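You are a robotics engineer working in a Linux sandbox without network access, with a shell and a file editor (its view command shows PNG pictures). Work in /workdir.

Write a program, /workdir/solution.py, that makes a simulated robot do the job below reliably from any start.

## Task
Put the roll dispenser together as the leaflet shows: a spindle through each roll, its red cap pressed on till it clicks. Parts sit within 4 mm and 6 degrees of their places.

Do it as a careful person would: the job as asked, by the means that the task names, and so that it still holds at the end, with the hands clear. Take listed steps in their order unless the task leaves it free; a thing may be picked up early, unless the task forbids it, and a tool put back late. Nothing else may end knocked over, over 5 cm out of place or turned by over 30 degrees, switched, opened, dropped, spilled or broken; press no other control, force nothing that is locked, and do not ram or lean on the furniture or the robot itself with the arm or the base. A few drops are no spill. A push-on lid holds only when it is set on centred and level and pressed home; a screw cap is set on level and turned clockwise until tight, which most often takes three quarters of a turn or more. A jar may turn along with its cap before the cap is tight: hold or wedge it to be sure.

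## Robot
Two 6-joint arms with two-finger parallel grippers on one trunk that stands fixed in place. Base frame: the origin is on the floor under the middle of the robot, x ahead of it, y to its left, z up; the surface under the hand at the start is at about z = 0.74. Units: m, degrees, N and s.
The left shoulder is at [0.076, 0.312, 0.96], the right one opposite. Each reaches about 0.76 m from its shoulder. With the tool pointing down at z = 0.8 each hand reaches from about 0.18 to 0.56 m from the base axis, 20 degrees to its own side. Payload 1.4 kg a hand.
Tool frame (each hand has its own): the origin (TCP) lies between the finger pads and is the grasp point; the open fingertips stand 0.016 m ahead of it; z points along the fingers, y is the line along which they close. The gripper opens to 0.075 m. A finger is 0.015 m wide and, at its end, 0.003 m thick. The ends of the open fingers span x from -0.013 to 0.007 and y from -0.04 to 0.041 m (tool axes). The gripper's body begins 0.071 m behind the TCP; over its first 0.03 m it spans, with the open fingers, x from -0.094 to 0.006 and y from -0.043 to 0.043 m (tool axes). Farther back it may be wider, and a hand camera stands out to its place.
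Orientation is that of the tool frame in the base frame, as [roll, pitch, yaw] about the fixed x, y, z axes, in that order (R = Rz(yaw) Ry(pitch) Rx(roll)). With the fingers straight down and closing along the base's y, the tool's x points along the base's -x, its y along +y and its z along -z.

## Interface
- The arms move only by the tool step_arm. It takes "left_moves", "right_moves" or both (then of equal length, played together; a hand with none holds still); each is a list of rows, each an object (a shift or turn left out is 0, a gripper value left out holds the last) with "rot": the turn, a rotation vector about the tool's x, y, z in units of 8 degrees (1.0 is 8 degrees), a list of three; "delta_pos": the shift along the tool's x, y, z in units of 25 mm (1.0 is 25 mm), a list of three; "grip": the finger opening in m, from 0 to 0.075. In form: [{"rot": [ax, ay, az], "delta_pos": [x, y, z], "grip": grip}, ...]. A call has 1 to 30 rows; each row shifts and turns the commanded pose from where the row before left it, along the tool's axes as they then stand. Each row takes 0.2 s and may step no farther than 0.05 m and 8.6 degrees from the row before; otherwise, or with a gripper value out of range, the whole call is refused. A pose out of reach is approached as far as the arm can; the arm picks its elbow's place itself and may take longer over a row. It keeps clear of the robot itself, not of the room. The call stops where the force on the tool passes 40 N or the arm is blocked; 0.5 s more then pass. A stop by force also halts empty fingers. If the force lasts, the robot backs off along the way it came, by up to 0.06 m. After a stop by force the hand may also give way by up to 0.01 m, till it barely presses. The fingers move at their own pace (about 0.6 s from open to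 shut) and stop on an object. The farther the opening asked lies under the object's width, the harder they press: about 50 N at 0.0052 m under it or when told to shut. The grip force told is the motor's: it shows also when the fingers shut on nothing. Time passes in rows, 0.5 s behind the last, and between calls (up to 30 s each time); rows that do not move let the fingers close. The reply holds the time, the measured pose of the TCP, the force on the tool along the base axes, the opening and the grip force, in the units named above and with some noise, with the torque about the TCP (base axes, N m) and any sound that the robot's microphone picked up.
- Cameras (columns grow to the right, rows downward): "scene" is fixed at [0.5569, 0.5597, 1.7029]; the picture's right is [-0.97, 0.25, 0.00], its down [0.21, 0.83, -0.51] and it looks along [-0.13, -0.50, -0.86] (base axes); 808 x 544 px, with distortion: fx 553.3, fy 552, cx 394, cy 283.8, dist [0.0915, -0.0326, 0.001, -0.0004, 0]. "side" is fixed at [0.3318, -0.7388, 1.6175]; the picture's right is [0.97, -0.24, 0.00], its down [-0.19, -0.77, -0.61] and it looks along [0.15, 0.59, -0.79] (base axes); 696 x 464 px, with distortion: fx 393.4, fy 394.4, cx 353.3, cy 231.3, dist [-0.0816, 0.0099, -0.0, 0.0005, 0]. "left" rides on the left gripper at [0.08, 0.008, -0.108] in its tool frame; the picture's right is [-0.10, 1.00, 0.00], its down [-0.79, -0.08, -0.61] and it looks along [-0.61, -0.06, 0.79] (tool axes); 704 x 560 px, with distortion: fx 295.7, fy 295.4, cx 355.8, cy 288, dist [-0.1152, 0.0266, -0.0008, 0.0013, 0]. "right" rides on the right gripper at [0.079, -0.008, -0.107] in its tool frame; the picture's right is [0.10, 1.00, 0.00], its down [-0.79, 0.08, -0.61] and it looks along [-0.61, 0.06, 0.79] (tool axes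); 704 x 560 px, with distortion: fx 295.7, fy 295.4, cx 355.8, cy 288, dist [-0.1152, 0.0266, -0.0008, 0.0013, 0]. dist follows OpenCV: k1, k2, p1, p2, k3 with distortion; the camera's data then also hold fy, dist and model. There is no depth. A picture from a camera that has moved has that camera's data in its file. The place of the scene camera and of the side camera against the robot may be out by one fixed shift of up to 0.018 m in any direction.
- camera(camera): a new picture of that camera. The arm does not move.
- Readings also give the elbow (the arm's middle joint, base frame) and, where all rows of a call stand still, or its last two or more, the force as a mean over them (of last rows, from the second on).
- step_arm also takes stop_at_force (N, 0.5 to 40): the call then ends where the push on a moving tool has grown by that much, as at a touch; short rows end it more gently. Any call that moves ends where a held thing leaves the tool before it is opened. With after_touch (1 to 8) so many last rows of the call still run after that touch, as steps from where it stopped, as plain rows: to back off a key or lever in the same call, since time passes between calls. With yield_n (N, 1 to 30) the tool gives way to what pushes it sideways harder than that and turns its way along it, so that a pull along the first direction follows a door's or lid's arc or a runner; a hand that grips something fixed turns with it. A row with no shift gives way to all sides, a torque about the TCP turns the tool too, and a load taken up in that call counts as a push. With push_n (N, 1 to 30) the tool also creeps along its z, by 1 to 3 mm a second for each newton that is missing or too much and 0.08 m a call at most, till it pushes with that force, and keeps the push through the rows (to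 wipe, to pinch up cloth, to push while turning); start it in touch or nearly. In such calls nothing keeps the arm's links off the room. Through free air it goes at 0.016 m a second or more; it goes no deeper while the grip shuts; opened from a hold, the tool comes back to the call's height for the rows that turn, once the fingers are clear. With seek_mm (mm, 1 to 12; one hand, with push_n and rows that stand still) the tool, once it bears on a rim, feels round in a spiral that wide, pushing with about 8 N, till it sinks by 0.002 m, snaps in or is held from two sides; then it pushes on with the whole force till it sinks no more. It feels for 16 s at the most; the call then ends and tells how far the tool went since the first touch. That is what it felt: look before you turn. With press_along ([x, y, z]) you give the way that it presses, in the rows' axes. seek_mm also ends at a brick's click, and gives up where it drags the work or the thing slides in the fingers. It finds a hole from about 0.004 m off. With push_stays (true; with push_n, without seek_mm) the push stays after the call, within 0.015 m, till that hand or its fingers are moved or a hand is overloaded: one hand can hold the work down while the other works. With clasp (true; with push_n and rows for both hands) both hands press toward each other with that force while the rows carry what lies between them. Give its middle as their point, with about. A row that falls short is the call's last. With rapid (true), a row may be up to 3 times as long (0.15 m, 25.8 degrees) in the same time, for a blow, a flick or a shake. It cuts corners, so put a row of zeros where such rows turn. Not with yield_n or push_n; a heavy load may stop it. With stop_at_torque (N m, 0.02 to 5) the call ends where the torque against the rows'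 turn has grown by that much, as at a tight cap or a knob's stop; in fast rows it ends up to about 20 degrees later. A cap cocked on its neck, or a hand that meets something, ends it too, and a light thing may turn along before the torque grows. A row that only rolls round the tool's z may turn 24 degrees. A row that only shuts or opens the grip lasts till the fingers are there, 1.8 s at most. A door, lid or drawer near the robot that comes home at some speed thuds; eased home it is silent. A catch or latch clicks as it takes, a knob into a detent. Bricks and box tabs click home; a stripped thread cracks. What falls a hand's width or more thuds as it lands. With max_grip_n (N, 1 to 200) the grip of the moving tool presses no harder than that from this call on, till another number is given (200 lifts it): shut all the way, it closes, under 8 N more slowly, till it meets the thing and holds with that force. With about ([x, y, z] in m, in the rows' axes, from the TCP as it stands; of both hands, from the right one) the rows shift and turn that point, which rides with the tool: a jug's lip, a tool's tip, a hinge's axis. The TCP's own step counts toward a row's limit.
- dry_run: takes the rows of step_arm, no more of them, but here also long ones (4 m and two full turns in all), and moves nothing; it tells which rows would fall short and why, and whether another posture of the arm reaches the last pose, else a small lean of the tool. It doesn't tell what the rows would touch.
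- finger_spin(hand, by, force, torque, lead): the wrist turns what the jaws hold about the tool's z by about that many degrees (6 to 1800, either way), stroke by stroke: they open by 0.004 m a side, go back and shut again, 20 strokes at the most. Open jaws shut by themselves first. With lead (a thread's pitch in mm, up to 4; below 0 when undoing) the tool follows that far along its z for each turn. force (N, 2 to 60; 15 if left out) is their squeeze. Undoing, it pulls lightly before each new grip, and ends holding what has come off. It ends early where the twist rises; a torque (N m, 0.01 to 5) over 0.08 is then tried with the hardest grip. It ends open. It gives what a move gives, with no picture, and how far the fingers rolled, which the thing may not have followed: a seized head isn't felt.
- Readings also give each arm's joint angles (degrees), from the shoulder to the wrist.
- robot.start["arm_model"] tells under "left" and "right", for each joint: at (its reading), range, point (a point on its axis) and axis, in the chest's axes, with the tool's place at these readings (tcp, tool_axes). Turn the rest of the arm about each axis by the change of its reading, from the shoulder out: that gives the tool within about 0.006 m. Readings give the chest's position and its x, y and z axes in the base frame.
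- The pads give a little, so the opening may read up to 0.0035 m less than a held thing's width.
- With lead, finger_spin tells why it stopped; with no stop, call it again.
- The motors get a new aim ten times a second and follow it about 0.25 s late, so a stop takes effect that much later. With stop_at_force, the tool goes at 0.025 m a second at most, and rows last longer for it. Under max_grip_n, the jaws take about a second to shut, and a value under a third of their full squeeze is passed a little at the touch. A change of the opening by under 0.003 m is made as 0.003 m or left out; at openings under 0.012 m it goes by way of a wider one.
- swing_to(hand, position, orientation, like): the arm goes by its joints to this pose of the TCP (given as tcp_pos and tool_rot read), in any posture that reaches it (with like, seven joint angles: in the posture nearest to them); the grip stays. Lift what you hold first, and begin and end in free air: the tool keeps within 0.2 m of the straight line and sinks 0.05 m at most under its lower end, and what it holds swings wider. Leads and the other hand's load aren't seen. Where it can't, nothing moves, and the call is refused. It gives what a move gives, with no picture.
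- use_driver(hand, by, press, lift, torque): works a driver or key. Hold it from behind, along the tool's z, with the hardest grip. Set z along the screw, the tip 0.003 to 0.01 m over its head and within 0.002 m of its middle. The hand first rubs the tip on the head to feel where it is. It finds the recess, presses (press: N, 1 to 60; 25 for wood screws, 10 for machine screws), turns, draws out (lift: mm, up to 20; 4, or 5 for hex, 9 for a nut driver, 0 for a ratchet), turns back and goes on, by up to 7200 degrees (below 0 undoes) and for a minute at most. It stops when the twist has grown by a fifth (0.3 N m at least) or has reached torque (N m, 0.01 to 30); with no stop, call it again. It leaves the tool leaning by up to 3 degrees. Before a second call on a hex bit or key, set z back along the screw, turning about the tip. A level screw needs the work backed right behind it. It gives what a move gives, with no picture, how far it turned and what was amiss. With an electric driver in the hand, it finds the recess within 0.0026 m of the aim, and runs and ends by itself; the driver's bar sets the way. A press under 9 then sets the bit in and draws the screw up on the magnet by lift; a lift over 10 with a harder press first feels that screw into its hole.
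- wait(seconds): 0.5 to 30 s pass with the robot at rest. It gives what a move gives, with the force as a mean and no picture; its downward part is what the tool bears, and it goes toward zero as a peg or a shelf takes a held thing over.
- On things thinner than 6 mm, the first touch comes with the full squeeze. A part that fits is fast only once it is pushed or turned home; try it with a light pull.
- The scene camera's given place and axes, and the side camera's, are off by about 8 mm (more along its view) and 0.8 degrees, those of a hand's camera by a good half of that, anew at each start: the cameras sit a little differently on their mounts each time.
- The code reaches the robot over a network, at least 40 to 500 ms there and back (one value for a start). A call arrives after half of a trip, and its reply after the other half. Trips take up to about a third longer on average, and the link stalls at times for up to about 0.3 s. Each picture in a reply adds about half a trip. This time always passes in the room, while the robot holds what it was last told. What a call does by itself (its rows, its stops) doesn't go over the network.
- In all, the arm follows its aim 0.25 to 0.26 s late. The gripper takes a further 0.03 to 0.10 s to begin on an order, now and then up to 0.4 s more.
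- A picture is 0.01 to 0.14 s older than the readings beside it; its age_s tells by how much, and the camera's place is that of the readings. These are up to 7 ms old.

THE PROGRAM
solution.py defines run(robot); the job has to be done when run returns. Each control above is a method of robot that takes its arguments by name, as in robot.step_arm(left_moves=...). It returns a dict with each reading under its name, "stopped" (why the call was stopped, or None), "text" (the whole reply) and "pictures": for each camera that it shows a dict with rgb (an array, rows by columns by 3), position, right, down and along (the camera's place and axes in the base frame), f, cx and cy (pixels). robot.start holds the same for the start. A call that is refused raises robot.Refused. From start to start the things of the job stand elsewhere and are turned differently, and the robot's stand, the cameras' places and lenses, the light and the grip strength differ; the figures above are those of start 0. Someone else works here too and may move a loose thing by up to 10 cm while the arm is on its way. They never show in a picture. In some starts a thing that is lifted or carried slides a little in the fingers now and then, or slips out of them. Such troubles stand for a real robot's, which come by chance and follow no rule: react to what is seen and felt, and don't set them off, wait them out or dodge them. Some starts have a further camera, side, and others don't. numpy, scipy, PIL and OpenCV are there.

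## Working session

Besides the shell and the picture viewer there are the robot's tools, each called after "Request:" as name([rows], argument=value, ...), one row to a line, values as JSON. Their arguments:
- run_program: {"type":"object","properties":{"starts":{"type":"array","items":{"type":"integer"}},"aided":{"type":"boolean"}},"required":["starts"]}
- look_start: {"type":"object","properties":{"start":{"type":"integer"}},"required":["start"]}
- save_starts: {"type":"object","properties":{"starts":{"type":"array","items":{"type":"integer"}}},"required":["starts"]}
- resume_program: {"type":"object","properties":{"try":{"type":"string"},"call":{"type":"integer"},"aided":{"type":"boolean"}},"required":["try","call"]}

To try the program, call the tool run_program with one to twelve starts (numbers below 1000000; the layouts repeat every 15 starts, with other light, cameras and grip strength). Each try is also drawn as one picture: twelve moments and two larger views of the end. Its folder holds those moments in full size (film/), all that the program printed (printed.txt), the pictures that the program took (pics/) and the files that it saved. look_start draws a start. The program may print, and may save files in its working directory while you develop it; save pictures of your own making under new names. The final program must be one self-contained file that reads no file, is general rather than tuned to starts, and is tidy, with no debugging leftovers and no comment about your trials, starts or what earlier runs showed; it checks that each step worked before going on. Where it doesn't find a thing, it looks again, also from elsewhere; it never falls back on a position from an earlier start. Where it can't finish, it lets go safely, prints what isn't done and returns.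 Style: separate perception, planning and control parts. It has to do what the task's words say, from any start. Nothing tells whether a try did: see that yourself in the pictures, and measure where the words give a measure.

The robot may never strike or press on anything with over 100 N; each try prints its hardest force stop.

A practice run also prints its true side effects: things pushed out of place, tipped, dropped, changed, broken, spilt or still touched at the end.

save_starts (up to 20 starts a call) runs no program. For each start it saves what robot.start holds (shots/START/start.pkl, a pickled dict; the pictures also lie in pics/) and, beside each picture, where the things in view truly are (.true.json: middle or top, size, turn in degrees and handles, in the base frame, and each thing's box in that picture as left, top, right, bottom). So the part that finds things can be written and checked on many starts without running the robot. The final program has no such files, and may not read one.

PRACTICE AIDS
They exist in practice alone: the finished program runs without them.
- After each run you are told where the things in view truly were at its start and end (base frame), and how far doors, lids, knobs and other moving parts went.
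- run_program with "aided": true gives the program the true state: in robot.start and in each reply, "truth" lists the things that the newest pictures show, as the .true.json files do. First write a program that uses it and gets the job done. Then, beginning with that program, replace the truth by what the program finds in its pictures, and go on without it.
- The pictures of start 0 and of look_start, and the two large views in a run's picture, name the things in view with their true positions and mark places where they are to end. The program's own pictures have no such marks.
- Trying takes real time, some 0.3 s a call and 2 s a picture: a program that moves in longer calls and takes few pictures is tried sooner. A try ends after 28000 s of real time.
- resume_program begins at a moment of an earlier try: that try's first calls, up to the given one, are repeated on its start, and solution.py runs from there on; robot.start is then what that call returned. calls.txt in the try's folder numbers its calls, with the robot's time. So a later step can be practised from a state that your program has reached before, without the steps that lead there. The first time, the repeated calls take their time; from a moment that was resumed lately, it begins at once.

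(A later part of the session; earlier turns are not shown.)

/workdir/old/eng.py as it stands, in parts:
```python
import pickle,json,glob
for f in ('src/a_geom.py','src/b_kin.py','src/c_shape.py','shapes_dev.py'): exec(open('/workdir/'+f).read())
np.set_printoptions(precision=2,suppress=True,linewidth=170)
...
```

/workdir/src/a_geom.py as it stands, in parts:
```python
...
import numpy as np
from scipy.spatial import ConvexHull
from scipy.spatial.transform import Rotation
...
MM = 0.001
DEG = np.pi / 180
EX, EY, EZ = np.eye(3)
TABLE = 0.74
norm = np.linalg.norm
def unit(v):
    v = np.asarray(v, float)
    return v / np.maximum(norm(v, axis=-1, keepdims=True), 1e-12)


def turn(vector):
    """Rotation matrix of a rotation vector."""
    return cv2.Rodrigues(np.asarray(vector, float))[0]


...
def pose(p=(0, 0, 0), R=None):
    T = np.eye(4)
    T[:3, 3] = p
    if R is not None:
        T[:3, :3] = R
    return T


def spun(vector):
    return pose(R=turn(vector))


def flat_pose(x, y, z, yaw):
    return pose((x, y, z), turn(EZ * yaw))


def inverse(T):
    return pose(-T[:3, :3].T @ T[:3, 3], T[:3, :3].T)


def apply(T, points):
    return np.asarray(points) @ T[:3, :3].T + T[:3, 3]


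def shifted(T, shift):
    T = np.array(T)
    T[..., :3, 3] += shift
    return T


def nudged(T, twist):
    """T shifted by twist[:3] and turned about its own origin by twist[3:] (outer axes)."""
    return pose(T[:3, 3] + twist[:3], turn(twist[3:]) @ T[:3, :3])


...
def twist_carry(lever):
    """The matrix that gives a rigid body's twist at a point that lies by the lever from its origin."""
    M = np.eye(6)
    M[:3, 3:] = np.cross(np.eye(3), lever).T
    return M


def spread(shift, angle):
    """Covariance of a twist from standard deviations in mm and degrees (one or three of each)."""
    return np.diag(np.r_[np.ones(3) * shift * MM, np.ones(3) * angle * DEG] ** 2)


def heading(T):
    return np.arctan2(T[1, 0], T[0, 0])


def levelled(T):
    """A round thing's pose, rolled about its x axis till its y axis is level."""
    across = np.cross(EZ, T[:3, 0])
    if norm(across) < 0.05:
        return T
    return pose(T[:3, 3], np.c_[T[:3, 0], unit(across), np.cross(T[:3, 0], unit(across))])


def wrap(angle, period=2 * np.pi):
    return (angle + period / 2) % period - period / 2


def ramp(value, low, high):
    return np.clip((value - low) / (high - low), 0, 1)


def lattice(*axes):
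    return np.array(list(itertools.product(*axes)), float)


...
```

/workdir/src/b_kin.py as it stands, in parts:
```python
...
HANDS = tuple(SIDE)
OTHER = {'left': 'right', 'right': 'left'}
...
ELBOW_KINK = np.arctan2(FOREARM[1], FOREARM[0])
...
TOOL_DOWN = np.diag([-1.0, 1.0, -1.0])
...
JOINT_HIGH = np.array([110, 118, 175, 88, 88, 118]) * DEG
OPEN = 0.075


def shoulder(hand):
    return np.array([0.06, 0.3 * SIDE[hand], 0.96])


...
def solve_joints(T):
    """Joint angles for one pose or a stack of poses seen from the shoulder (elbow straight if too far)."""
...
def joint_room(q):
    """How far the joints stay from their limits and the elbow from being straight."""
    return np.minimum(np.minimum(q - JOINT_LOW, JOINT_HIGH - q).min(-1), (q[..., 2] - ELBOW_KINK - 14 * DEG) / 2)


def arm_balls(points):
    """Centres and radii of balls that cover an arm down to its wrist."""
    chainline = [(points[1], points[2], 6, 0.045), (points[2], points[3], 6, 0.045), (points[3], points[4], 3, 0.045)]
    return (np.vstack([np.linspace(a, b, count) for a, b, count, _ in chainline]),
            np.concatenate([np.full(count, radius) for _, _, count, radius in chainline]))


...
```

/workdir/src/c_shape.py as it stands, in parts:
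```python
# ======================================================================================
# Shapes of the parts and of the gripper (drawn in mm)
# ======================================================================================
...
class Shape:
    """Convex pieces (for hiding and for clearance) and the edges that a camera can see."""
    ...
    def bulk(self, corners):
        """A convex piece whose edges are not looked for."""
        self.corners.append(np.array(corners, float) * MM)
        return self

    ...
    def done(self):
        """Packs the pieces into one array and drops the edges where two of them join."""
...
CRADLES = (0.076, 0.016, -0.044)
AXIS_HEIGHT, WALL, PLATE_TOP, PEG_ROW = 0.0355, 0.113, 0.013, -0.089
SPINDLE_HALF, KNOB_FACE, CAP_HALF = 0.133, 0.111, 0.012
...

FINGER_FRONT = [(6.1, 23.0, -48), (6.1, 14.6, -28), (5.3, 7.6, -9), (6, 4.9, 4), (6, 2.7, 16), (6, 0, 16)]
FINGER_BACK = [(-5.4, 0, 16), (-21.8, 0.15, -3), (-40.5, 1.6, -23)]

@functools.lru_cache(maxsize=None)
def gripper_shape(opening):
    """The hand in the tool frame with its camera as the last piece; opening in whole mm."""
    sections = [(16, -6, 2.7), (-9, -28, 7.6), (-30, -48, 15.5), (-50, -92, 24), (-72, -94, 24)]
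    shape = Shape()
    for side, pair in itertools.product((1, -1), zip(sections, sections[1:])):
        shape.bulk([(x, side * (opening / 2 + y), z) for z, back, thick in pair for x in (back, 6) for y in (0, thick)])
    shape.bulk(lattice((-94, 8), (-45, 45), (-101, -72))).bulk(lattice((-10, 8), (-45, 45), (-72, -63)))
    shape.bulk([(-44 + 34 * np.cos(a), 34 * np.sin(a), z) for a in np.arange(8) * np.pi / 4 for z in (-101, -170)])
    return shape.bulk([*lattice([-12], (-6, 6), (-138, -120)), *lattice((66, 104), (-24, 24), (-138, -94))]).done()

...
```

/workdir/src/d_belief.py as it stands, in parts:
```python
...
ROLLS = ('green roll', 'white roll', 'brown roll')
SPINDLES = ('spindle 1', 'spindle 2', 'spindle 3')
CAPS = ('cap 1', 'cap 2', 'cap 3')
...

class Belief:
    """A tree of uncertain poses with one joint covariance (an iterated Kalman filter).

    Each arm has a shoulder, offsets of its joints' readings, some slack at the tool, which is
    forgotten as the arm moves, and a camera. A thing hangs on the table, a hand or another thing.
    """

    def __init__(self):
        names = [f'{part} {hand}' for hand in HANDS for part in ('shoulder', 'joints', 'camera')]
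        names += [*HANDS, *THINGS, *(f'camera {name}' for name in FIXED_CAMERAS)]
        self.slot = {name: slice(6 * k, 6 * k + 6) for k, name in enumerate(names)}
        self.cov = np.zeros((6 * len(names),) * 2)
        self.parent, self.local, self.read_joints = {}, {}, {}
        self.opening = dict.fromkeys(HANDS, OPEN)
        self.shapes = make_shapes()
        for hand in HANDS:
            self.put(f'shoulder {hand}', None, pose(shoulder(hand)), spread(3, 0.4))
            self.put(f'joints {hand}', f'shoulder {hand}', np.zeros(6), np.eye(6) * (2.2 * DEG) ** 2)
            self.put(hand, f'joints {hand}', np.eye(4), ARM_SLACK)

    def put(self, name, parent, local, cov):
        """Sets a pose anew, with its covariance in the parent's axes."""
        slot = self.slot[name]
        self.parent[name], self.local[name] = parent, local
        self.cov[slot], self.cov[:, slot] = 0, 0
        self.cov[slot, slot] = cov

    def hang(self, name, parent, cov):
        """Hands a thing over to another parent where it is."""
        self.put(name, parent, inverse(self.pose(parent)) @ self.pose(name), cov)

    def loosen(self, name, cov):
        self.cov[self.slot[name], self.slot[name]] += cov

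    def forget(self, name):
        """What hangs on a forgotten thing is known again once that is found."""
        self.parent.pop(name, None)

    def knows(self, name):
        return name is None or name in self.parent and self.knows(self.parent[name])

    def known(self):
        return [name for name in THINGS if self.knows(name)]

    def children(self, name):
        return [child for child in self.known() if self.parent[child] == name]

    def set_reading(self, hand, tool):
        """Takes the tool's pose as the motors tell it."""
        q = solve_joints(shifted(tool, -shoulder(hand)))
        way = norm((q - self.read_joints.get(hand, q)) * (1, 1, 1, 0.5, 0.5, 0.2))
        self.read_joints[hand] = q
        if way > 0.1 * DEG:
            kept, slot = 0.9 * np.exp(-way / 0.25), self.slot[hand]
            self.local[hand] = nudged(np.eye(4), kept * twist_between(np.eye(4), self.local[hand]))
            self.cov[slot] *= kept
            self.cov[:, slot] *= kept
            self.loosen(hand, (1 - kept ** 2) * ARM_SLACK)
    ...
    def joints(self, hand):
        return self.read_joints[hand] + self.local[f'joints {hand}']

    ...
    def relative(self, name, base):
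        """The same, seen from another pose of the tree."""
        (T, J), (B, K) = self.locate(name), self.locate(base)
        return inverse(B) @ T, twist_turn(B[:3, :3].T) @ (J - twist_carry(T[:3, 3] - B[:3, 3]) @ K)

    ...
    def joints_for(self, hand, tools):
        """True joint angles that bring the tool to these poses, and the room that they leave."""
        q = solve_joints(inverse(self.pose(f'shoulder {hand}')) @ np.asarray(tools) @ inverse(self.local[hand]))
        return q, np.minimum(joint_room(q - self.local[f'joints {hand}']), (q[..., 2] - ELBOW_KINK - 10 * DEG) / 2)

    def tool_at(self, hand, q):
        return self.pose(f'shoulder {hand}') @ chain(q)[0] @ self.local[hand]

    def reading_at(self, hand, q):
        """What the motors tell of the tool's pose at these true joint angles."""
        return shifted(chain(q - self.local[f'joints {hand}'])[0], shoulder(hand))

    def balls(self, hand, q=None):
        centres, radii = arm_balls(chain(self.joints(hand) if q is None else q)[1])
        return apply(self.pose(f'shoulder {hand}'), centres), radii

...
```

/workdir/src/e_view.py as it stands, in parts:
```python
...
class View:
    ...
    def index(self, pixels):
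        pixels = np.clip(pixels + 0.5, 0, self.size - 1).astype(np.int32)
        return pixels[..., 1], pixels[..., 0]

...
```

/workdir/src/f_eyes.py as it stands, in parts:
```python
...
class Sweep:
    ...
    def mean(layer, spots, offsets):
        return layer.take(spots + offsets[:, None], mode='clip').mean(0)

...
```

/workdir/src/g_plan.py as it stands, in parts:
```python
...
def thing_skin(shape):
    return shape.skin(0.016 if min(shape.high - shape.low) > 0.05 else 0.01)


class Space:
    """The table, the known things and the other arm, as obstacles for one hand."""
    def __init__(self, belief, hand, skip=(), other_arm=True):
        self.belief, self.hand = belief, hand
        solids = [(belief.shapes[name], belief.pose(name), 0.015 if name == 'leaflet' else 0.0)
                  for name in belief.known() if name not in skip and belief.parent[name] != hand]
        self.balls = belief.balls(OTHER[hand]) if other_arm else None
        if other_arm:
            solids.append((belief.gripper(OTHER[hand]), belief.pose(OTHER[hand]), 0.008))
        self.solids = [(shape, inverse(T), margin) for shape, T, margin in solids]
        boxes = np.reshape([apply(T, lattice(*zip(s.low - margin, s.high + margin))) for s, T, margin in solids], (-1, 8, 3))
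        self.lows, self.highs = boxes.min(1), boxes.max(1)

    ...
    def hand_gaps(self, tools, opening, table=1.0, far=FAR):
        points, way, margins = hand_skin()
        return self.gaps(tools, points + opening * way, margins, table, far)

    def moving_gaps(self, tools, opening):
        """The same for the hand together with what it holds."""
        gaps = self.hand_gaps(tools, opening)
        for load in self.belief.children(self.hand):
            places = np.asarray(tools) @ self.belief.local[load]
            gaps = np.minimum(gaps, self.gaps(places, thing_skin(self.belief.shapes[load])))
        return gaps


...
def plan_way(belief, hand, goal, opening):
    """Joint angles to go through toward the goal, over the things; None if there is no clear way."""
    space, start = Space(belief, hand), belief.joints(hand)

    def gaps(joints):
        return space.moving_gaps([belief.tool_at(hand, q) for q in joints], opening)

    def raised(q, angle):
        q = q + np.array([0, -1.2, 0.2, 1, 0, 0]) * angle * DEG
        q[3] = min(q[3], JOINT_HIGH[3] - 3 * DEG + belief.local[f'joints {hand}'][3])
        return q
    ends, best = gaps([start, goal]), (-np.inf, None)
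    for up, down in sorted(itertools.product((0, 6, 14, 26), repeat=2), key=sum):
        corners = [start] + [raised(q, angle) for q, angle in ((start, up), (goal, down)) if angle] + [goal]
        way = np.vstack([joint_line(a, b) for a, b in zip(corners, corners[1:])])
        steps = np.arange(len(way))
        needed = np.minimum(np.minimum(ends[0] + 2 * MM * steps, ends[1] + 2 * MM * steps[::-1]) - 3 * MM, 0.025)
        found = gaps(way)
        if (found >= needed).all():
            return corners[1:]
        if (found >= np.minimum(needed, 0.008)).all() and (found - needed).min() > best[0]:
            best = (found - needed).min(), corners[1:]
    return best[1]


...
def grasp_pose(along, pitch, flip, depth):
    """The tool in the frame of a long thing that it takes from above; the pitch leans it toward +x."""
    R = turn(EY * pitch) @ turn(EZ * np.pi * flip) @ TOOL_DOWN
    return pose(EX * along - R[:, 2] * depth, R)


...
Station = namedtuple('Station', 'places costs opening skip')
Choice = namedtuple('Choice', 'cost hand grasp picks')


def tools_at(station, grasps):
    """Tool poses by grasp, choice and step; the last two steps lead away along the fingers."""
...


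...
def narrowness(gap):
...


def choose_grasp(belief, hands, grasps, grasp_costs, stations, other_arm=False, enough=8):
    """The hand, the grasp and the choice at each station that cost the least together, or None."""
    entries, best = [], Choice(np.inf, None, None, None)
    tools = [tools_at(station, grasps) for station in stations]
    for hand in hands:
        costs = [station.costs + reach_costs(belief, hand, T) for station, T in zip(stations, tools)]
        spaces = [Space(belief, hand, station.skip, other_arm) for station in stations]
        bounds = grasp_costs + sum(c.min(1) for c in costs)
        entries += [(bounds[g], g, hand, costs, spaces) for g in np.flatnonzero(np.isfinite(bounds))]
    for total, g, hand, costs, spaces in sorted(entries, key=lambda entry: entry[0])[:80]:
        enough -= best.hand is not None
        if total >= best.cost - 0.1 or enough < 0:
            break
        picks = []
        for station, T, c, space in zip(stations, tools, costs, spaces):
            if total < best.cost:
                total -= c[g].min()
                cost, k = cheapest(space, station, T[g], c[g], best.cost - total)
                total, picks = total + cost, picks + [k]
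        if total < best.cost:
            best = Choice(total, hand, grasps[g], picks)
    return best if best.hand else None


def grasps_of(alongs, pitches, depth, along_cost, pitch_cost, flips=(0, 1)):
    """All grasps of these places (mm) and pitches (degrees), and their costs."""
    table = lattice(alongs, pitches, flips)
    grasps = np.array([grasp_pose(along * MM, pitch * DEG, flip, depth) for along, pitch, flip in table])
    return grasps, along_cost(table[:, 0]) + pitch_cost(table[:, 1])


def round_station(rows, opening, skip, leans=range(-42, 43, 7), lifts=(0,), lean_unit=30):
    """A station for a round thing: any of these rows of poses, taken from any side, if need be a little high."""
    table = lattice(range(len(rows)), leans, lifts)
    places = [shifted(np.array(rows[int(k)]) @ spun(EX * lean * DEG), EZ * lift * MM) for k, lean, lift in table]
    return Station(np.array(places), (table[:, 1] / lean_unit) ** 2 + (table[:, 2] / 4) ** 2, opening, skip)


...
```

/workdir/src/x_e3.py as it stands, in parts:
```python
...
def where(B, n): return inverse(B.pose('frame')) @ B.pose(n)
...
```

View /workdir/v/a.png

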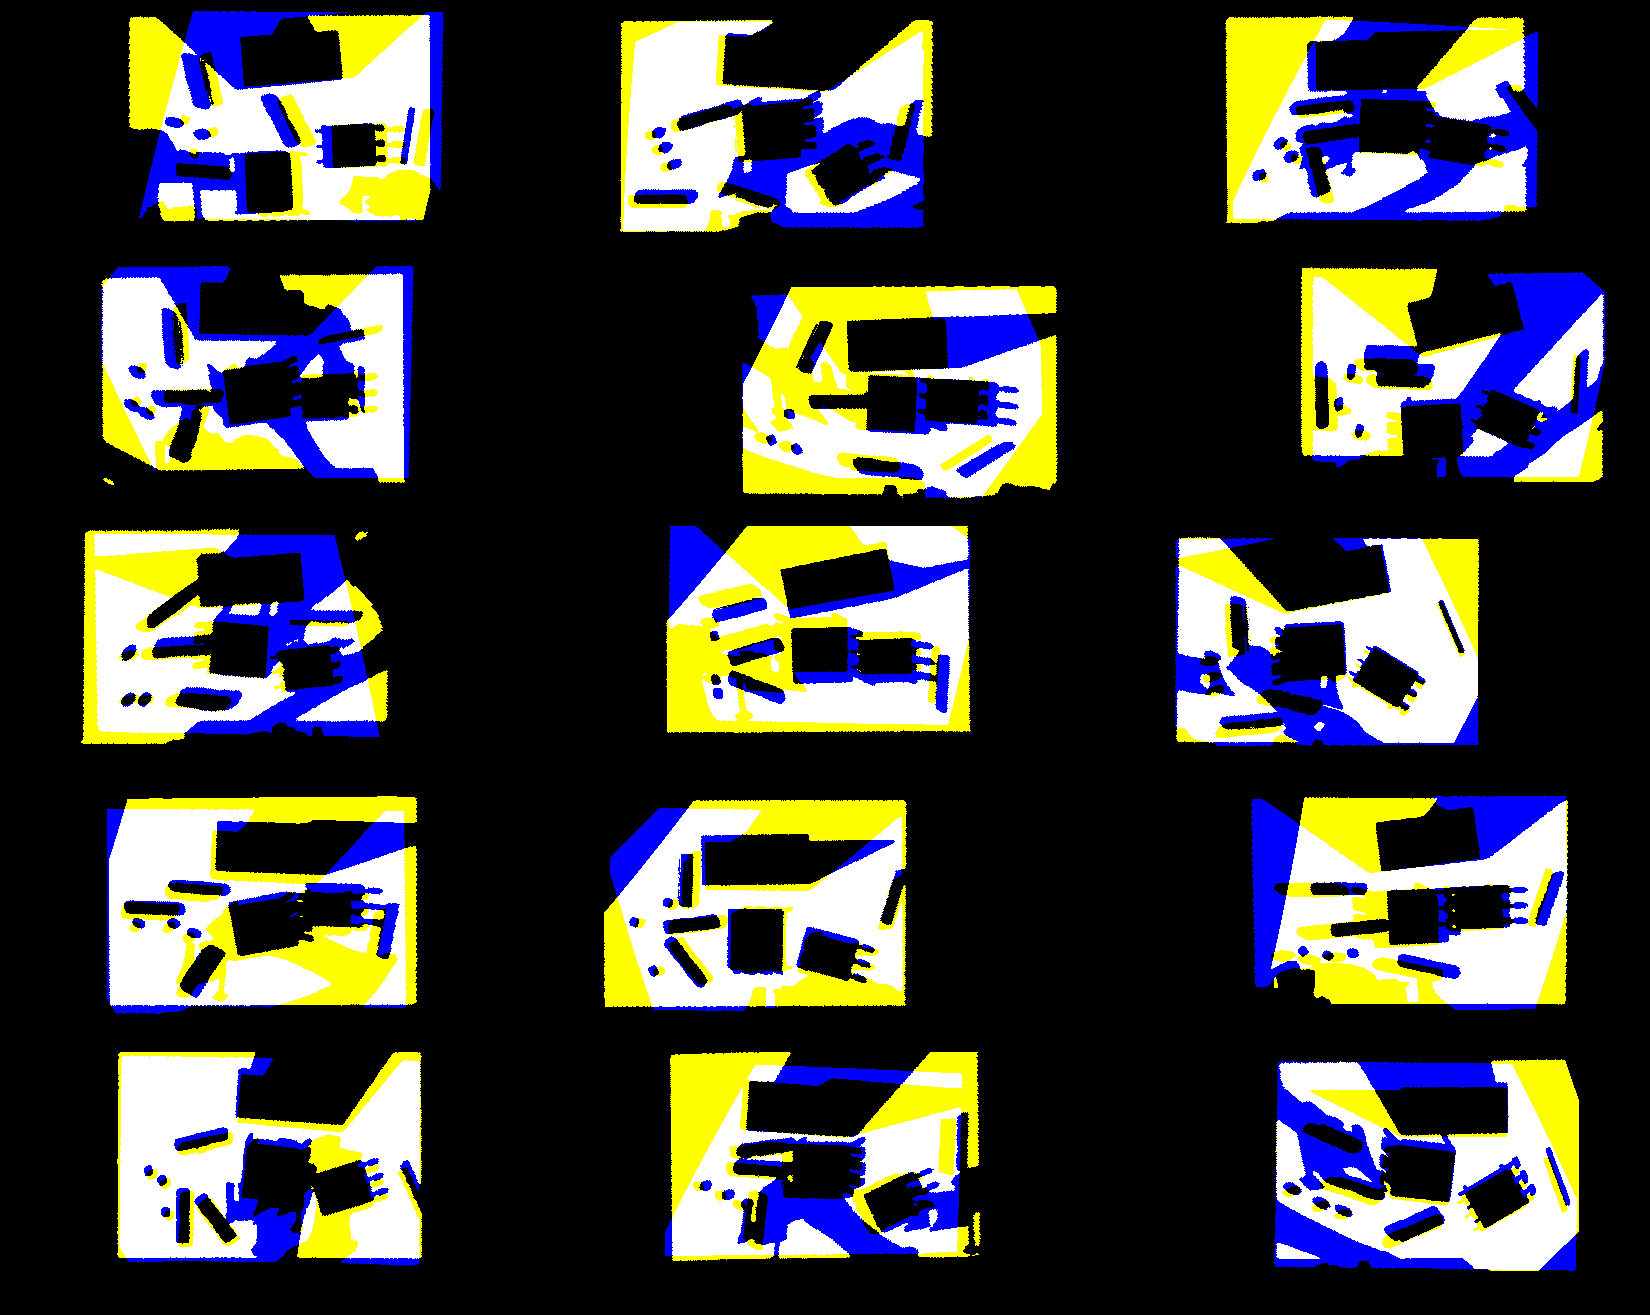

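```bash
cd /workdir && cp -r src old/src_a && python3 - <<'E'
s=open('src/b_kin.py').read()
s=s.replace('''def arm_balls(points):''','''def mount_gap(tools):
    """Roughly how far the hand stays, at each of the poses, from the platform and the arms' feet."""
    corners = np.array([(104, 0, -116), (0, 45, -85), (0, -45, -85), (-94, 45, -85), (-94, -45, -85), (-44, 0, -166)])
    x, y, z = np.moveaxis(tools[..., :3, :3] @ corners.T * MM + tools[..., :3, 3:], -2, 0)
    gaps = np.maximum(np.minimum(np.maximum(x - 0.17, z - 0.86), x - 0.11), np.abs(y) - 0.44)
    return (gaps - (0, 0, 0, 0, 0, 0.04)).min(-1)


def arm_balls(points):''')
s=s.replace("OPEN = 0.075\n","JOINT_STIFFNESS = np.array([200.0, 200.0, 200.0, 11.0, 11.0, 11.0])\nOPEN = 0.075\n")
open('src/b_kin.py','w').write(s)

s=open('src/c_shape.py').read()
s=s.replace('''FINGER_FRONT =''','''@functools.lru_cache(maxsize=None)
def mount_shape():
    """The robot's platform, with its pole and the arms' feet, in the base frame."""
    shape = Shape().bulk(lattice((-80, 170), (-440, 440), (800, 860)))
    for x, y, top in ((60, 300, 1000), (60, -300, 1000), (-25, 0, 1700)):
        shape.bulk(lattice((x - 38, x + 38), (y - 38, y + 38), (860, top)))
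    return shape.done()


FINGER_FRONT =''')
open('src/c_shape.py','w').write(s)

s=open('src/d_belief.py').read()
s=s.replace('''        self.parent, self.local, self.read_joints = {}, {}, {}
''','''        self.parent, self.local, self.read_joints, self.lost_at = {}, {}, {}, {}
        self.table_top = None
''')
a=s.index("    def hang(self"); b=s.index("    def knows(self")
s=s[:a]+'''    def loosen(self, name, cov):
        self.cov[self.slot[name], self.slot[name]] += cov

    def forget(self, name):
        """What hangs on a forgotten thing is known again once that is found."""
        if self.knows(name):
            self.lost_at[name] = self.pose(name)[:3, 3]
        self.parent.pop(name, None)

    def grasped(self, name, hand):
        """The closing jaws centre a thing between them and square it to their faces."""
        T = self.relative(name, hand)[0]
        if name != 'frame':
            along, across = unit(T[:3, 0] * (1, 0, 1)), EY if T[1, 1] > 0 else -EY
            T = pose(T[:3, 3] * (1, 0, 1), np.c_[along, across, np.cross(along, across)])
        self.put(name, hand, T, grip_play(T, (1.5, 0.5, 1.5), (0.7, 1.0, 0.5)))

    def laid_down(self, name):
        T = self.pose(name)
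        self.put(name, None, flat_pose(*T[:2, 3], 0, heading(T)) @ stance(name), lying(3, 2))

    def load(self, hand):
        """The thing that the hand carries, or None."""
        return next(iter(self.children(hand)), None)

'''+s[b:]
s=s.replace('''class Belief:''','''def stance(name):
    """How a thing lies on the table, as its pose over the origin."""
    if name in SPINDLES:
        return pose((0, 0, TABLE + 0.010), turn(EY * -1.8 * DEG))
    return pose((0, 0, TABLE + (0.022 if name in ROLLS else 0.0137 if name in CAPS else 0.011 if name == 'bar' else 0)))


def lying(shift, yaw):
    """Covariance of a thing on the table whose place (mm) and turn (degrees) are uncertain."""
    return spread((shift, shift, 0.4), (0.15, 0.15, yaw))


def grip_play(local, shift, angle):
    """Covariance of a held thing that may have slid and turned about the grasp point."""
    carry = twist_carry(local[:3, 3])
    return carry @ spread(shift, angle) @ carry.T


class Belief:''')
s=s.replace('''        q = solve_joints(inverse(self.pose(f'shoulder {hand}')) @ np.asarray(tools) @ inverse(self.local[hand]))
        return q, np.minimum(joint_room(q - self.local[f'joints {hand}']), (q[..., 2] - ELBOW_KINK - 10 * DEG) / 2)
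''','''        tools = np.asarray(tools)
        q = solve_joints(inverse(self.pose(f'shoulder {hand}')) @ tools @ inverse(self.local[hand]))
        room = np.minimum(joint_room(q - self.local[f'joints {hand}']), (q[..., 2] - ELBOW_KINK - 10 * DEG) / 2)
        return q, np.minimum(room, (mount_gap(tools) - 5 * MM) * 0.4 * DEG / MM)
''')
a=s.index("    def reading_at"); b=s.index("    def balls(")
s=s[:a]+s[b:]
open('src/d_belief.py','w').write(s)

s=open('src/g_plan.py').read()
s=s.replace('''        self.balls = belief.balls(OTHER[hand]) if other_arm else None
''','''        solids.append((mount_shape(), np.eye(4), 0.0))
        self.balls = belief.balls(OTHER[hand]) if other_arm else None
''')
s=s.replace('''    def moving_gaps(self, tools, opening):
        """The same for the hand together with what it holds."""
        gaps = self.hand_gaps(tools, opening)
        for load in self.belief.children(self.hand):
            places = np.asarray(tools) @ self.belief.local[load]
            gaps = np.minimum(gaps, self.gaps(places, thing_skin(self.belief.shapes[load])))
        return gaps
''','''    def moving_gaps(self, joints, opening):
        """The same at these joint angles, for the hand, what it holds, and its arm against the other one."""
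        belief, load = self.belief, self.belief.load(self.hand)
        tools = np.array([belief.tool_at(self.hand, q) for q in joints])
        gaps = self.hand_gaps(tools, opening)
        if load:
            gaps = np.minimum(gaps, self.gaps(tools @ belief.local[load], thing_skin(belief.shapes[load])))
        others = np.vstack([self.balls[0], apply(belief.pose(OTHER[self.hand]), [(-0.044, 0, -0.08), (0.06, 0, -0.11)])])
        arms = np.array([belief.balls(self.hand, q)[0] for q in joints])
        return np.minimum(gaps, norm(arms[:, :, None] - others, axis=3).min((1, 2)) - 0.1)
''')
s=s.replace('''    def gaps(joints):
        return space.moving_gaps([belief.tool_at(hand, q) for q in joints], opening)

''','')
s=s.replace("ends, best = gaps([start, goal]), (-np.inf, None)","ends, best = space.moving_gaps([start, goal], opening), (-np.inf, None)\n    if ends[1] < min(ends[0], 0):\n        return None")
s=s.replace("found = gaps(way)","found = space.moving_gaps(way, opening)")
s=s.replace('''# ======================================================================================
# Planning: grasps''','''def plan_view(belief, hands, targets, rays, distances):
    """A hand and a pose of its tool from which its camera sees the targets, the first along one of the rays."""
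    rolls = np.array([turn(EZ * roll * DEG) for roll in range(0, 360, 20)])
    aims = np.array([facing(unit((u, v, 1))).T for u, v in ((0, -0.5), (0, -0.25), (0.5, -0.45), (-0.5, -0.45))])
    turns = (np.array([facing(ray) for ray in rays])[:, None, None] @ rolls[:, None] @ aims).reshape(len(rays), -1, 3, 3)
    cameras = np.tile(np.eye(4), (len(distances), *turns.shape[:2], 1, 1))
    cameras[..., :3, :3] = turns
    cameras[..., :3, 3] = targets[0] - np.multiply.outer(distances, rays)[:, :, None]
    cameras = cameras.reshape(-1, 4, 4)
    points = (targets - cameras[:, None, :3, 3]) @ cameras[:, :3, :3]
    u, v = np.abs(points[..., 0] / points[..., 2]), points[..., 1] / points[..., 2]
    hidden = (points[..., 2] < 0.05) | (u > 1.05) | (v < -0.9) | (v > np.maximum(u - 0.5, -0.2))
    entries = []
    for hand in hands:
        tools = cameras @ inverse(belief.local[f'camera {hand}'])
        q, room = belief.joints_for(hand, tools)
        costs = 6 * hidden.mean(1) + 2 * ramp(room, 12 * DEG, 2 * DEG) + 0.5 * norm(q - belief.joints(hand), axis=1)
        order = [k for k in np.argsort(costs) if room[k] > 2 * DEG][:60]
        if order:
            gaps = Space(belief, hand, other_arm=False).hand_gaps(tools[order], OPEN)
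            entries += [(costs[k], hand, tools[k]) for k, gap in zip(order, gaps) if gap > 0.025]
    return min(entries, key=lambda entry: entry[0])[1:] if entries else None


def facing(ray):
    """A rotation that turns z into the ray."""
    side = unit(np.cross(ray, EX if abs(ray[0]) < 0.8 else EY))
    return np.c_[side, np.cross(ray, side), ray]


def downward(azimuths, tilts):
    """Rays that slant down by these tilts from the vertical, toward these azimuths."""
    return np.array([turn(EZ * azimuth) @ turn(EY * -tilt * DEG) @ -EZ for azimuth in azimuths for tilt in tilts])


# ======================================================================================
# Planning: grasps''')
s=s.replace('''Choice = namedtuple('Choice', 'cost hand grasp picks')
''','''Grasps = namedtuple('Grasps', 'poses costs')
Choice = namedtuple('Choice', 'cost hand grasp picks')
''')
s=s.replace("def choose_grasp(belief, hands, grasps, grasp_costs, stations, other_arm=False, enough=8):","def choose_grasp(belief, hands, grasps, stations, enough=8):")
s=s.replace("tools = [tools_at(station, grasps) for station in stations]","tools = [tools_at(station, grasps.poses) for station in stations]")
s=s.replace("Space(belief, hand, station.skip, other_arm)","Space(belief, hand, station.skip, other_arm=False)")
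s=s.replace("bounds = grasp_costs + sum","bounds = grasps.costs + sum").replace("hand, grasps[g], picks)","hand, grasps.poses[g], picks)")
a=s.index("def grasps_of"); b=s.index("def round_station")
s=s[:a]+'''def grasps_of(alongs, pitches, depth, along_unit=30):
    """All grasps at these places (mm) and pitches (degrees); those in the middle and upright cost least."""
    table = lattice(alongs, pitches, (0, 1))
    poses = np.array([grasp_pose(along * MM, pitch * DEG, flip, depth) for along, pitch, flip in table])
    return Grasps(poses, (table[:, 0] / along_unit) ** 2 + (table[:, 1] / 30) ** 2)


'''+s[b:]
s=s.replace('''def round_station(rows, opening, skip, leans=range(-42, 43, 7), lifts=(0,), lean_unit=30):
    """A station for a round thing: any of these rows of poses, taken from any side, if need be a little high."""
    table = lattice(range(len(rows)), leans, lifts)
    places = [shifted(np.array(rows[int(k)]) @ spun(EX * lean * DEG), EZ * lift * MM) for k, lean, lift in table]
    return Station(np.array(places), (table[:, 1] / lean_unit) ** 2 + (table[:, 2] / 4) ** 2, opening, skip)
''','''def round_station(rows, costs, opening, skip, most_lean, lifts=(0,)):
    """Any of these rows of poses, with the hand leaning sideways by up to so many degrees, if need be a little high."""
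    table = lattice(range(len(rows)), np.linspace(-1, 1, 2 * (most_lean // 6) + 1) * most_lean, lifts)
    places = [shifted(np.array(rows[int(k)]) @ spun(EX * lean * DEG), EZ * lift * MM) for k, lean, lift in table]
    costs = np.array(costs)[table[:, 0].astype(int)] + 2 * (table[:, 1] / max(most_lean, 1)) ** 2 + (table[:, 2] / 4) ** 2
    return Station(np.array(places), costs, opening, skip)
''')
open('src/g_plan.py','w').write(s)
E
cat > src/h_work.py <<'E'
# ======================================================================================
# Planning: how each part is held, and where it goes
# ======================================================================================
HALF_TURN = spun(EZ * np.pi)
SPINDLE_HOME, SPINDLE_START, CAP_HOME, CAP_START = 0.004, 0.258, -0.127, -0.152
BAR_SEAT = pose((0, PEG_ROW, PLATE_TOP + 0.011))
ABOVE = 0.05
Hold = namedtuple('Hold', 'width opening force')
HOLDS = {'frame': Hold(0.008, 0.03, 200), 'bar': Hold(0.02, 0.036, 200),
         **dict.fromkeys(ROLLS, Hold(0.044, 0.058, 20)), **dict.fromkeys(SPINDLES + CAPS, Hold(0.027, 0.044, 200))}


def end_grasps(side, table):
    """Grasps of a knob or cap in which the fingers point toward the frame but stay off its wall."""
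    poses = [grasp_pose(side * along * MM, side * pitch * DEG, flip, 0.006) for along, pitch, flip, _ in table]
    return Grasps(np.array(poses), np.array(table)[:, 3])


def wall_grasps():
    """The frame is carried by the tooth of a wall that is nearest to its middle."""
    grasps = grasps_of([0], range(-30, 31, 10), 0.0)
    teeth = [pose((side * 0.109, -0.008, 0.04), turn(EZ * np.pi / 2)) for side in (1, -1)]
    return Grasps(np.vstack([tooth @ grasps.poses for tooth in teeth]), np.tile(grasps.costs, 2))


KNOB_GRASPS = end_grasps(1, [(125.5, 25, 0, 0), (130, 33, 1, 0.3), (124.5, 16, 0, 0.3), (126.5, 33, 0, 0.3), (128, 40, 1, 0.6)])
CAP_GRASPS = end_grasps(-1, [(2, 33, 1, 0), (6, 33, 0, 0.3), (1.5, 25, 1, 0.3), (2.5, 40, 1, 0.3), (4, 40, 0, 0.6)])
# The hands and grasps that fit a part, and the wider choice of grasps that serves to shift it.
FITTING = {'frame': (HANDS, wall_grasps()), 'bar': (HANDS, grasps_of((-25, 0, 25), range(-27, 28, 9), 0.009)),
           **dict.fromkeys(ROLLS, (HANDS, grasps_of(range(-30, 31, 15), range(-36, 37, 9), 0.008))),
           **dict.fromkeys(SPINDLES, (['right'], KNOB_GRASPS)), **dict.fromkeys(CAPS, (['left'], CAP_GRASPS))}
SHIFTING = {'bar': grasps_of(range(-80, 81, 20), range(-45, 46, 9), 0.009, 40),
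            **dict.fromkeys(ROLLS, grasps_of(range(-80, 81, 20), range(-45, 46, 9), 0.008)),
            **dict.fromkeys(SPINDLES, grasps_of([123], range(-36, 37, 9), 0.006, 200)),
            **dict.fromkeys(CAPS, grasps_of([0], range(-45, 46, 9), 0.006))}


def on_axis(cradle, x=0.0, up=0.0):
    """A pose on a cradle's axis, in the frame's own axes."""
    return pose((x, CRADLES[cradle], AXIS_HEIGHT + up))


def spindle_pose(cradle, x, knob_up, tip_up):
    """The same for a spindle whose two ends ride so much above the axis."""
    slope = (knob_up - tip_up) / (KNOB_FACE + SPINDLE_HALF)
    return on_axis(cradle, x, tip_up + slope * SPINDLE_HALF) @ spun(EY * -slope)


def pick_station(belief, name, most_bar_lean=0):
    """Where a thing lies now; a bar can be taken a little askew, as the jaws then square it."""
    most_lean = 0 if name == 'frame' else most_bar_lean if name == 'bar' else 42
    opening = 0.053 if name in ROLLS and belief.parent[name] == 'frame' else HOLDS[name].opening
    lifts = (0,) if most_lean == 0 else (0, 3, 6, 9) if name in ROLLS else (0, 3, 6) if name == 'bar' else (0, 2, 4)
    return round_station([[levelled(belief.pose(name))]], [0], opening, (), most_lean, lifts)


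def seat_station(belief, name, seat):
    """A roll or the bar is lowered onto its seat in the frame, either way round."""
    places = [belief.pose('frame') @ seat @ way_round for way_round in (np.eye(4), HALF_TURN)]
    opening, most_lean = (0.027, 0) if name == 'bar' else (0.053, 42)
    return round_station([[T, shifted(T, EZ * ABOVE)] for T in places], [0, 0], opening, (name,), most_lean)


LANE_STOPS = (SPINDLE_HOME, 0.012, 0.041, 0.08, 0.14, 0.19, 0.225, SPINDLE_START)


def lane_station(belief, name, cradle):
    """A spindle's poses from home back to where it sets out; its knob rides high where it has to."""
    frame, rows, costs = belief.pose('frame'), [], []
    space = Space(belief, 'right', (name, 'frame', *ROLLS), other_arm=False)
    for rise in (0, 1, 2):
        knob_ups = np.interp(LANE_STOPS, (0.01, 0.04, 0.16), (0.001, 0.002 + 0.002 * rise, 0.002 + 0.007 * rise))
        row = [frame @ spindle_pose(cradle, x, up, 0.003) for x, up in zip(LANE_STOPS, knob_ups)]
        rows.append(row + [shifted(row[-1], EZ * 0.03)])
        costs.append(0.3 * rise + narrowness(space.gaps(row, thing_skin(belief.shapes[name])).min()))
    return round_station(rows, costs, 0.042, (name,), 30)


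def cap_station(belief, name, cradle, spindle):
    places = [belief.pose('frame') @ on_axis(cradle, x, up) for x, up in ((CAP_HOME, 0), (CAP_START, 0), (CAP_START, 0.03))]
    return round_station([places], [0], 0.042, (name, spindle), 30)


def plan_hook(belief):
    """A hand, and the two poses between which its shut fingers draw a bar nearer that no grasp can reach."""
    bar = levelled(belief.pose('bar'))
    bar = bar if bar[:2, 1] @ (bar[:2, 3] - shoulder('left' if bar[1, 3] > 0 else 'right')[:2]) > 0 else bar @ HALF_TURN
    table = lattice((-50, 50), range(18, 43, 4), (-7, -4, -1), range(20, 51, 5), (0, 15, 165, 180, 195, 345))
    poses = [pose(np.array([x, y, z]) * MM) @ pose(R=turn(EX * lean * DEG) @ turn(EZ * spin * DEG) @ TOOL_DOWN)
             @ pose(EZ * -0.016) for x, y, z, lean, spin in table]
    clear = Space(belief, 'right', other_arm=False).hand_gaps(bar @ poses, 0.0, far=0.008) > 2 * MM
    grasps = Grasps(np.array(poses)[clear], (table[:, 1] / 20 + table[:, 2] / 4 + table[:, 3] / 30)[clear])
    row = [bar @ pose(EY * -way) for way in (0, 0.04, 0.075)]
    choice = choose_grasp(belief, HANDS, grasps, [Station(np.array([row]), np.zeros(1), 0.0, ('bar',))])
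    return choice and (choice.hand, row[0] @ choice.grasp, row[-1] @ choice.grasp)


# ======================================================================================
# Planning: room to work in
# ======================================================================================
# Areas in the frame's own axes (middle, half size): under the frame, at the spindles' way in,
# along all of their lane, and where the caps are pressed on.
FOOTPRINT = (0.0, 0.0), (0.113, 0.104)
GATE = (0.143, 0.016), (0.03, 0.088)
LANE = (0.265, 0.016), (0.152, 0.088)
CAP_SIDE = (-0.185, 0.016), (0.075, 0.088)


def outside(areas, sites, points):
    """How far points stay outside the areas of a frame at one site or at many."""
    local = (points[..., :2] - sites[..., None, :2, 3]) @ sites[..., :2, :2]
    return np.min([(np.abs(local - middle) - half).max(-1) for middle, half in areas], 0)


def inside_table(belief, points):
    low, high = belief.table_top
    return np.minimum(points[..., :2] - low, high - points[..., :2]).min(-1)


def ground_plan(belief, names):
    points = np.vstack([apply(belief.pose(name), thing_skin(belief.shapes[name])) for name in names] + [np.zeros((1, 3))])
    points = points[points[:, 2] < TABLE + 0.12]
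    return points[np.unique(np.round(points[:, :2] / 0.012), axis=0, return_index=True)[1]]


def lying_about(belief, names):
    return [name for name in names if belief.knows(name) and belief.parent[name] is None]


def fixtures(belief):
    """What stays where it is: the leaflet, the rest and the spindles on it."""
    on_rest = [name for name in lying_about(belief, SPINDLES) if belief.pose(name)[2, 3] > TABLE + 0.016]
    return lying_about(belief, ('leaflet', 'rest')) + on_rest


def in_the_way(belief, sites, name):
    """Whether a loose thing has to go before the frame is set down at each of the sites and worked on."""
    points = ground_plan(belief, [name])
    blocked = outside([FOOTPRINT], sites, points).min(-1) < 0.03
    return blocked if name in ROLLS else blocked | (outside([LANE, CAP_SIDE], sites, points).min(-1) < 0.015)


def loose_things(belief):
    return [name for name in lying_about(belief, (*ROLLS, *SPINDLES, *CAPS, 'bar')) if name not in fixtures(belief)]


def work_room(belief, sites):
    """For each site of the frame, the least room that the joints have in the work at its two ends."""
    leans = np.array([spun(EX * lean * DEG) for lean in (-20, -10, 0, 10)])
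    rooms = []
    for hand, xs, grasps in (('right', (SPINDLE_HOME, SPINDLE_START), KNOB_GRASPS), ('left', (CAP_HOME, CAP_START), CAP_GRASPS)):
        for cradle in (0, 2):
            tools = np.array([on_axis(cradle, x, 0.01) @ leans[:, None] @ grasps.poses[:2] for x in xs])
            room = belief.joints_for(hand, sites[:, None, None, None] @ tools)[1].min(1)
            rooms.append((room - np.array([4, 1.5, 0, 1.5])[:, None] * DEG).max((1, 2)))
    return np.min(rooms, 0)


def standing_costs(belief, sites):
    """What speaks against setting the frame down at each site: the table's edge, fixtures, and things to shift."""
    corners = sites[:, None, :3, :3] @ lattice((-0.113, 0.113), (-0.104, 0.104), [0])[..., None]
    edge = inside_table(belief, corners[..., 0] + sites[:, None, :3, 3]).min(1)
    gap = outside([FOOTPRINT], sites, ground_plan(belief, fixtures(belief))).min(1)
    costs = 2 * ramp(edge, 0.015, -0.01) ** 2 + 3 * ramp(gap, 0.045, 0.015) ** 2
    return np.where((edge > -0.01) & (gap > 0.015), costs, np.inf)


def site_costs(belief, sites):
    """The same for doing all of the job there."""
    costs = standing_costs(belief, sites)
    possible = np.isfinite(costs)
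    sites, fixed = sites[possible], ground_plan(belief, fixtures(belief))
    gate, lane = (outside(areas, sites, fixed).min(1) for areas in ([GATE, CAP_SIDE], [LANE]))
    room = work_room(belief, sites)
    more = 3 * ramp(gate, 0.05, 0.0) ** 2 + ramp(lane, 0.025, 0.0) + 3 * ramp(room, 16 * DEG, 3 * DEG) ** 2
    costs[possible] += np.where((gate > 0) & (room > 3 * DEG), more, np.inf)
    return costs


def best_sites(belief, count=8):
    """Sites at which both hands can do their work, the best first."""
    sites = np.array([flat_pose(x * MM, y * MM, TABLE, yaw * DEG)
                      for x, y, yaw in lattice(range(320, 531, 15), range(-260, 381, 20), range(-125, -64, 5))])
    costs = site_costs(belief, sites)
    sites, costs = sites[np.isfinite(costs)], costs[np.isfinite(costs)]
    costs += 0.6 * sum(in_the_way(belief, sites, name) for name in loose_things(belief))
    costs += norm(sites[:, :2, 3] - belief.pose('frame')[:2, 3], axis=1)
    return sites[np.argsort(costs)[:count]]


def frame_station(belief, ends, costs):
    """The frame's ways to each of these sites, turning either way, as low as what it passes over allows."""
    start, rows, row_costs = belief.pose('frame'), [], []
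    shifted_first = [name for name in loose_things(belief) if in_the_way(belief, ends, name).all()]
    space, skin = Space(belief, 'right', ('frame', *shifted_first), other_arm=False), thing_skin(belief.shapes['frame'])
    for end, cost in zip(ends, costs):
        short = wrap(heading(end) - heading(start))
        for angle in [short] + [short - np.copysign(2 * np.pi, short)] * bool(abs(short) > 120 * DEG):
            way = np.array([nudged(end, np.r_[start[:3, 3] - end[:3, 3], EZ * -angle] * share) for share in np.linspace(0, 1, 10)])
            for height in (0.028, 0.075):
                if space.gaps(shifted(way, EZ * height), skin).min() > 0.018:
                    rows.append([end, *shifted(way, EZ * height)])
                    row_costs.append(cost + 10 * height + 0.2 * abs(angle))
                    break
    return Station(np.reshape(rows, (-1, 11, 4, 4)), np.array(row_costs), HOLDS['frame'].opening, ('frame', *shifted_first))


def plan_frame_move(belief, end):
    """The hand, the grasp and the frame's way to the site, or None."""
    station = frame_station(belief, end[None], [0])
    choice = len(station.costs) and choose_grasp(belief, *FITTING['frame'], [pick_station(belief, 'frame'), station])
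    return (choice, station) if choice else None


def halfway_sites(belief, site):
    """Sites on the way to the given one, for a turn that is too wide for one grasp."""
    start = belief.pose('frame')
    short = wrap(heading(site) - heading(start))
    angles = [short] + [short - np.copysign(2 * np.pi, short)] * bool(abs(short) > 120 * DEG)
    table = lattice(range(-60, 61, 30), range(-120, 121, 40), angles)
    middle = (start[:2, 3] + site[:2, 3]) / 2
    sites = np.array([flat_pose(*(middle + (x * MM, y * MM)), TABLE, heading(start) + angle / 2) for x, y, angle in table])
    costs = standing_costs(belief, sites) + norm(table[:, :2], axis=1) / 200 + 0.2 * np.abs(table[:, 2])
    costs += 0.6 * sum(in_the_way(belief, sites, name) for name in loose_things(belief))
    return [sites[k] for k in np.argsort(costs)[:12] if np.isfinite(costs[k])]


def spot_station(belief, name, sites, count=24):
    """Free spots on the table, clear of the work at the frame's sites, where a thing is easy to take again."""
    shape = belief.shapes[name]
    yaws = range(0, 360, 30)
    spots = np.array([flat_pose(x * MM, y * MM, 0, yaw * DEG)
                      for x, y, yaw in lattice(range(250, 561, 30), range(-600, 601, 30), yaws)]) @ stance(name)
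    axis = spots[:, None, :3, 3] + spots[:, None, :3, 0] * np.linspace(shape.low[0], shape.high[0], 9)[:, None]
    others = ground_plan(belief, [other for other in belief.known() if other != name and belief.parent[other] not in HANDS])
    gaps = [cKDTree(others[:, :2]).query(axis[..., :2])[0], inside_table(belief, axis) - 0.01]
    for site in sites:
        gaps.append(outside([FOOTPRINT], site, axis) - 0.015)
        if name not in ROLLS:
            gaps.append(outside([LANE, CAP_SIDE], site, axis))
    gap = np.min(gaps, (0, 2)) - shape.high[1]
    spots, gap = spots[gap > 0.024], gap[gap > 0.024]
    hands, grasps = FITTING[name]
    tools = spots[:, None] @ grasps.poses[np.argsort(grasps.costs)[:2]]
    room = np.max([belief.joints_for(hand, tools)[1].max(1) for hand in hands], 0)
    costs = 2 * ramp(gap, 0.06, 0.024) ** 2 + 3 * ramp(room, 16 * DEG, 0) ** 2
    costs += 1.5 * norm(spots[:, :2, 3] - belief.pose(name)[:2, 3], axis=1)
    best = [k for yaw in yaws for k in np.argsort(costs + 9 * (spots[:, :2, 0] @ turn(EZ * yaw * DEG)[:2, 0] < 0.99))[:count // 12 + 1]]
    rows = [[spots[k], shifted(spots[k], EZ * ABOVE)] for k in best]
    return round_station(rows, costs[best], HOLDS[name].opening, (name,), 0 if name == 'bar' else 24)
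E
sed -i 's/from scipy.spatial import ConvexHull/from scipy.spatial import ConvexHull, cKDTree/' src/a_geom.py
```

```text
(no output)
```

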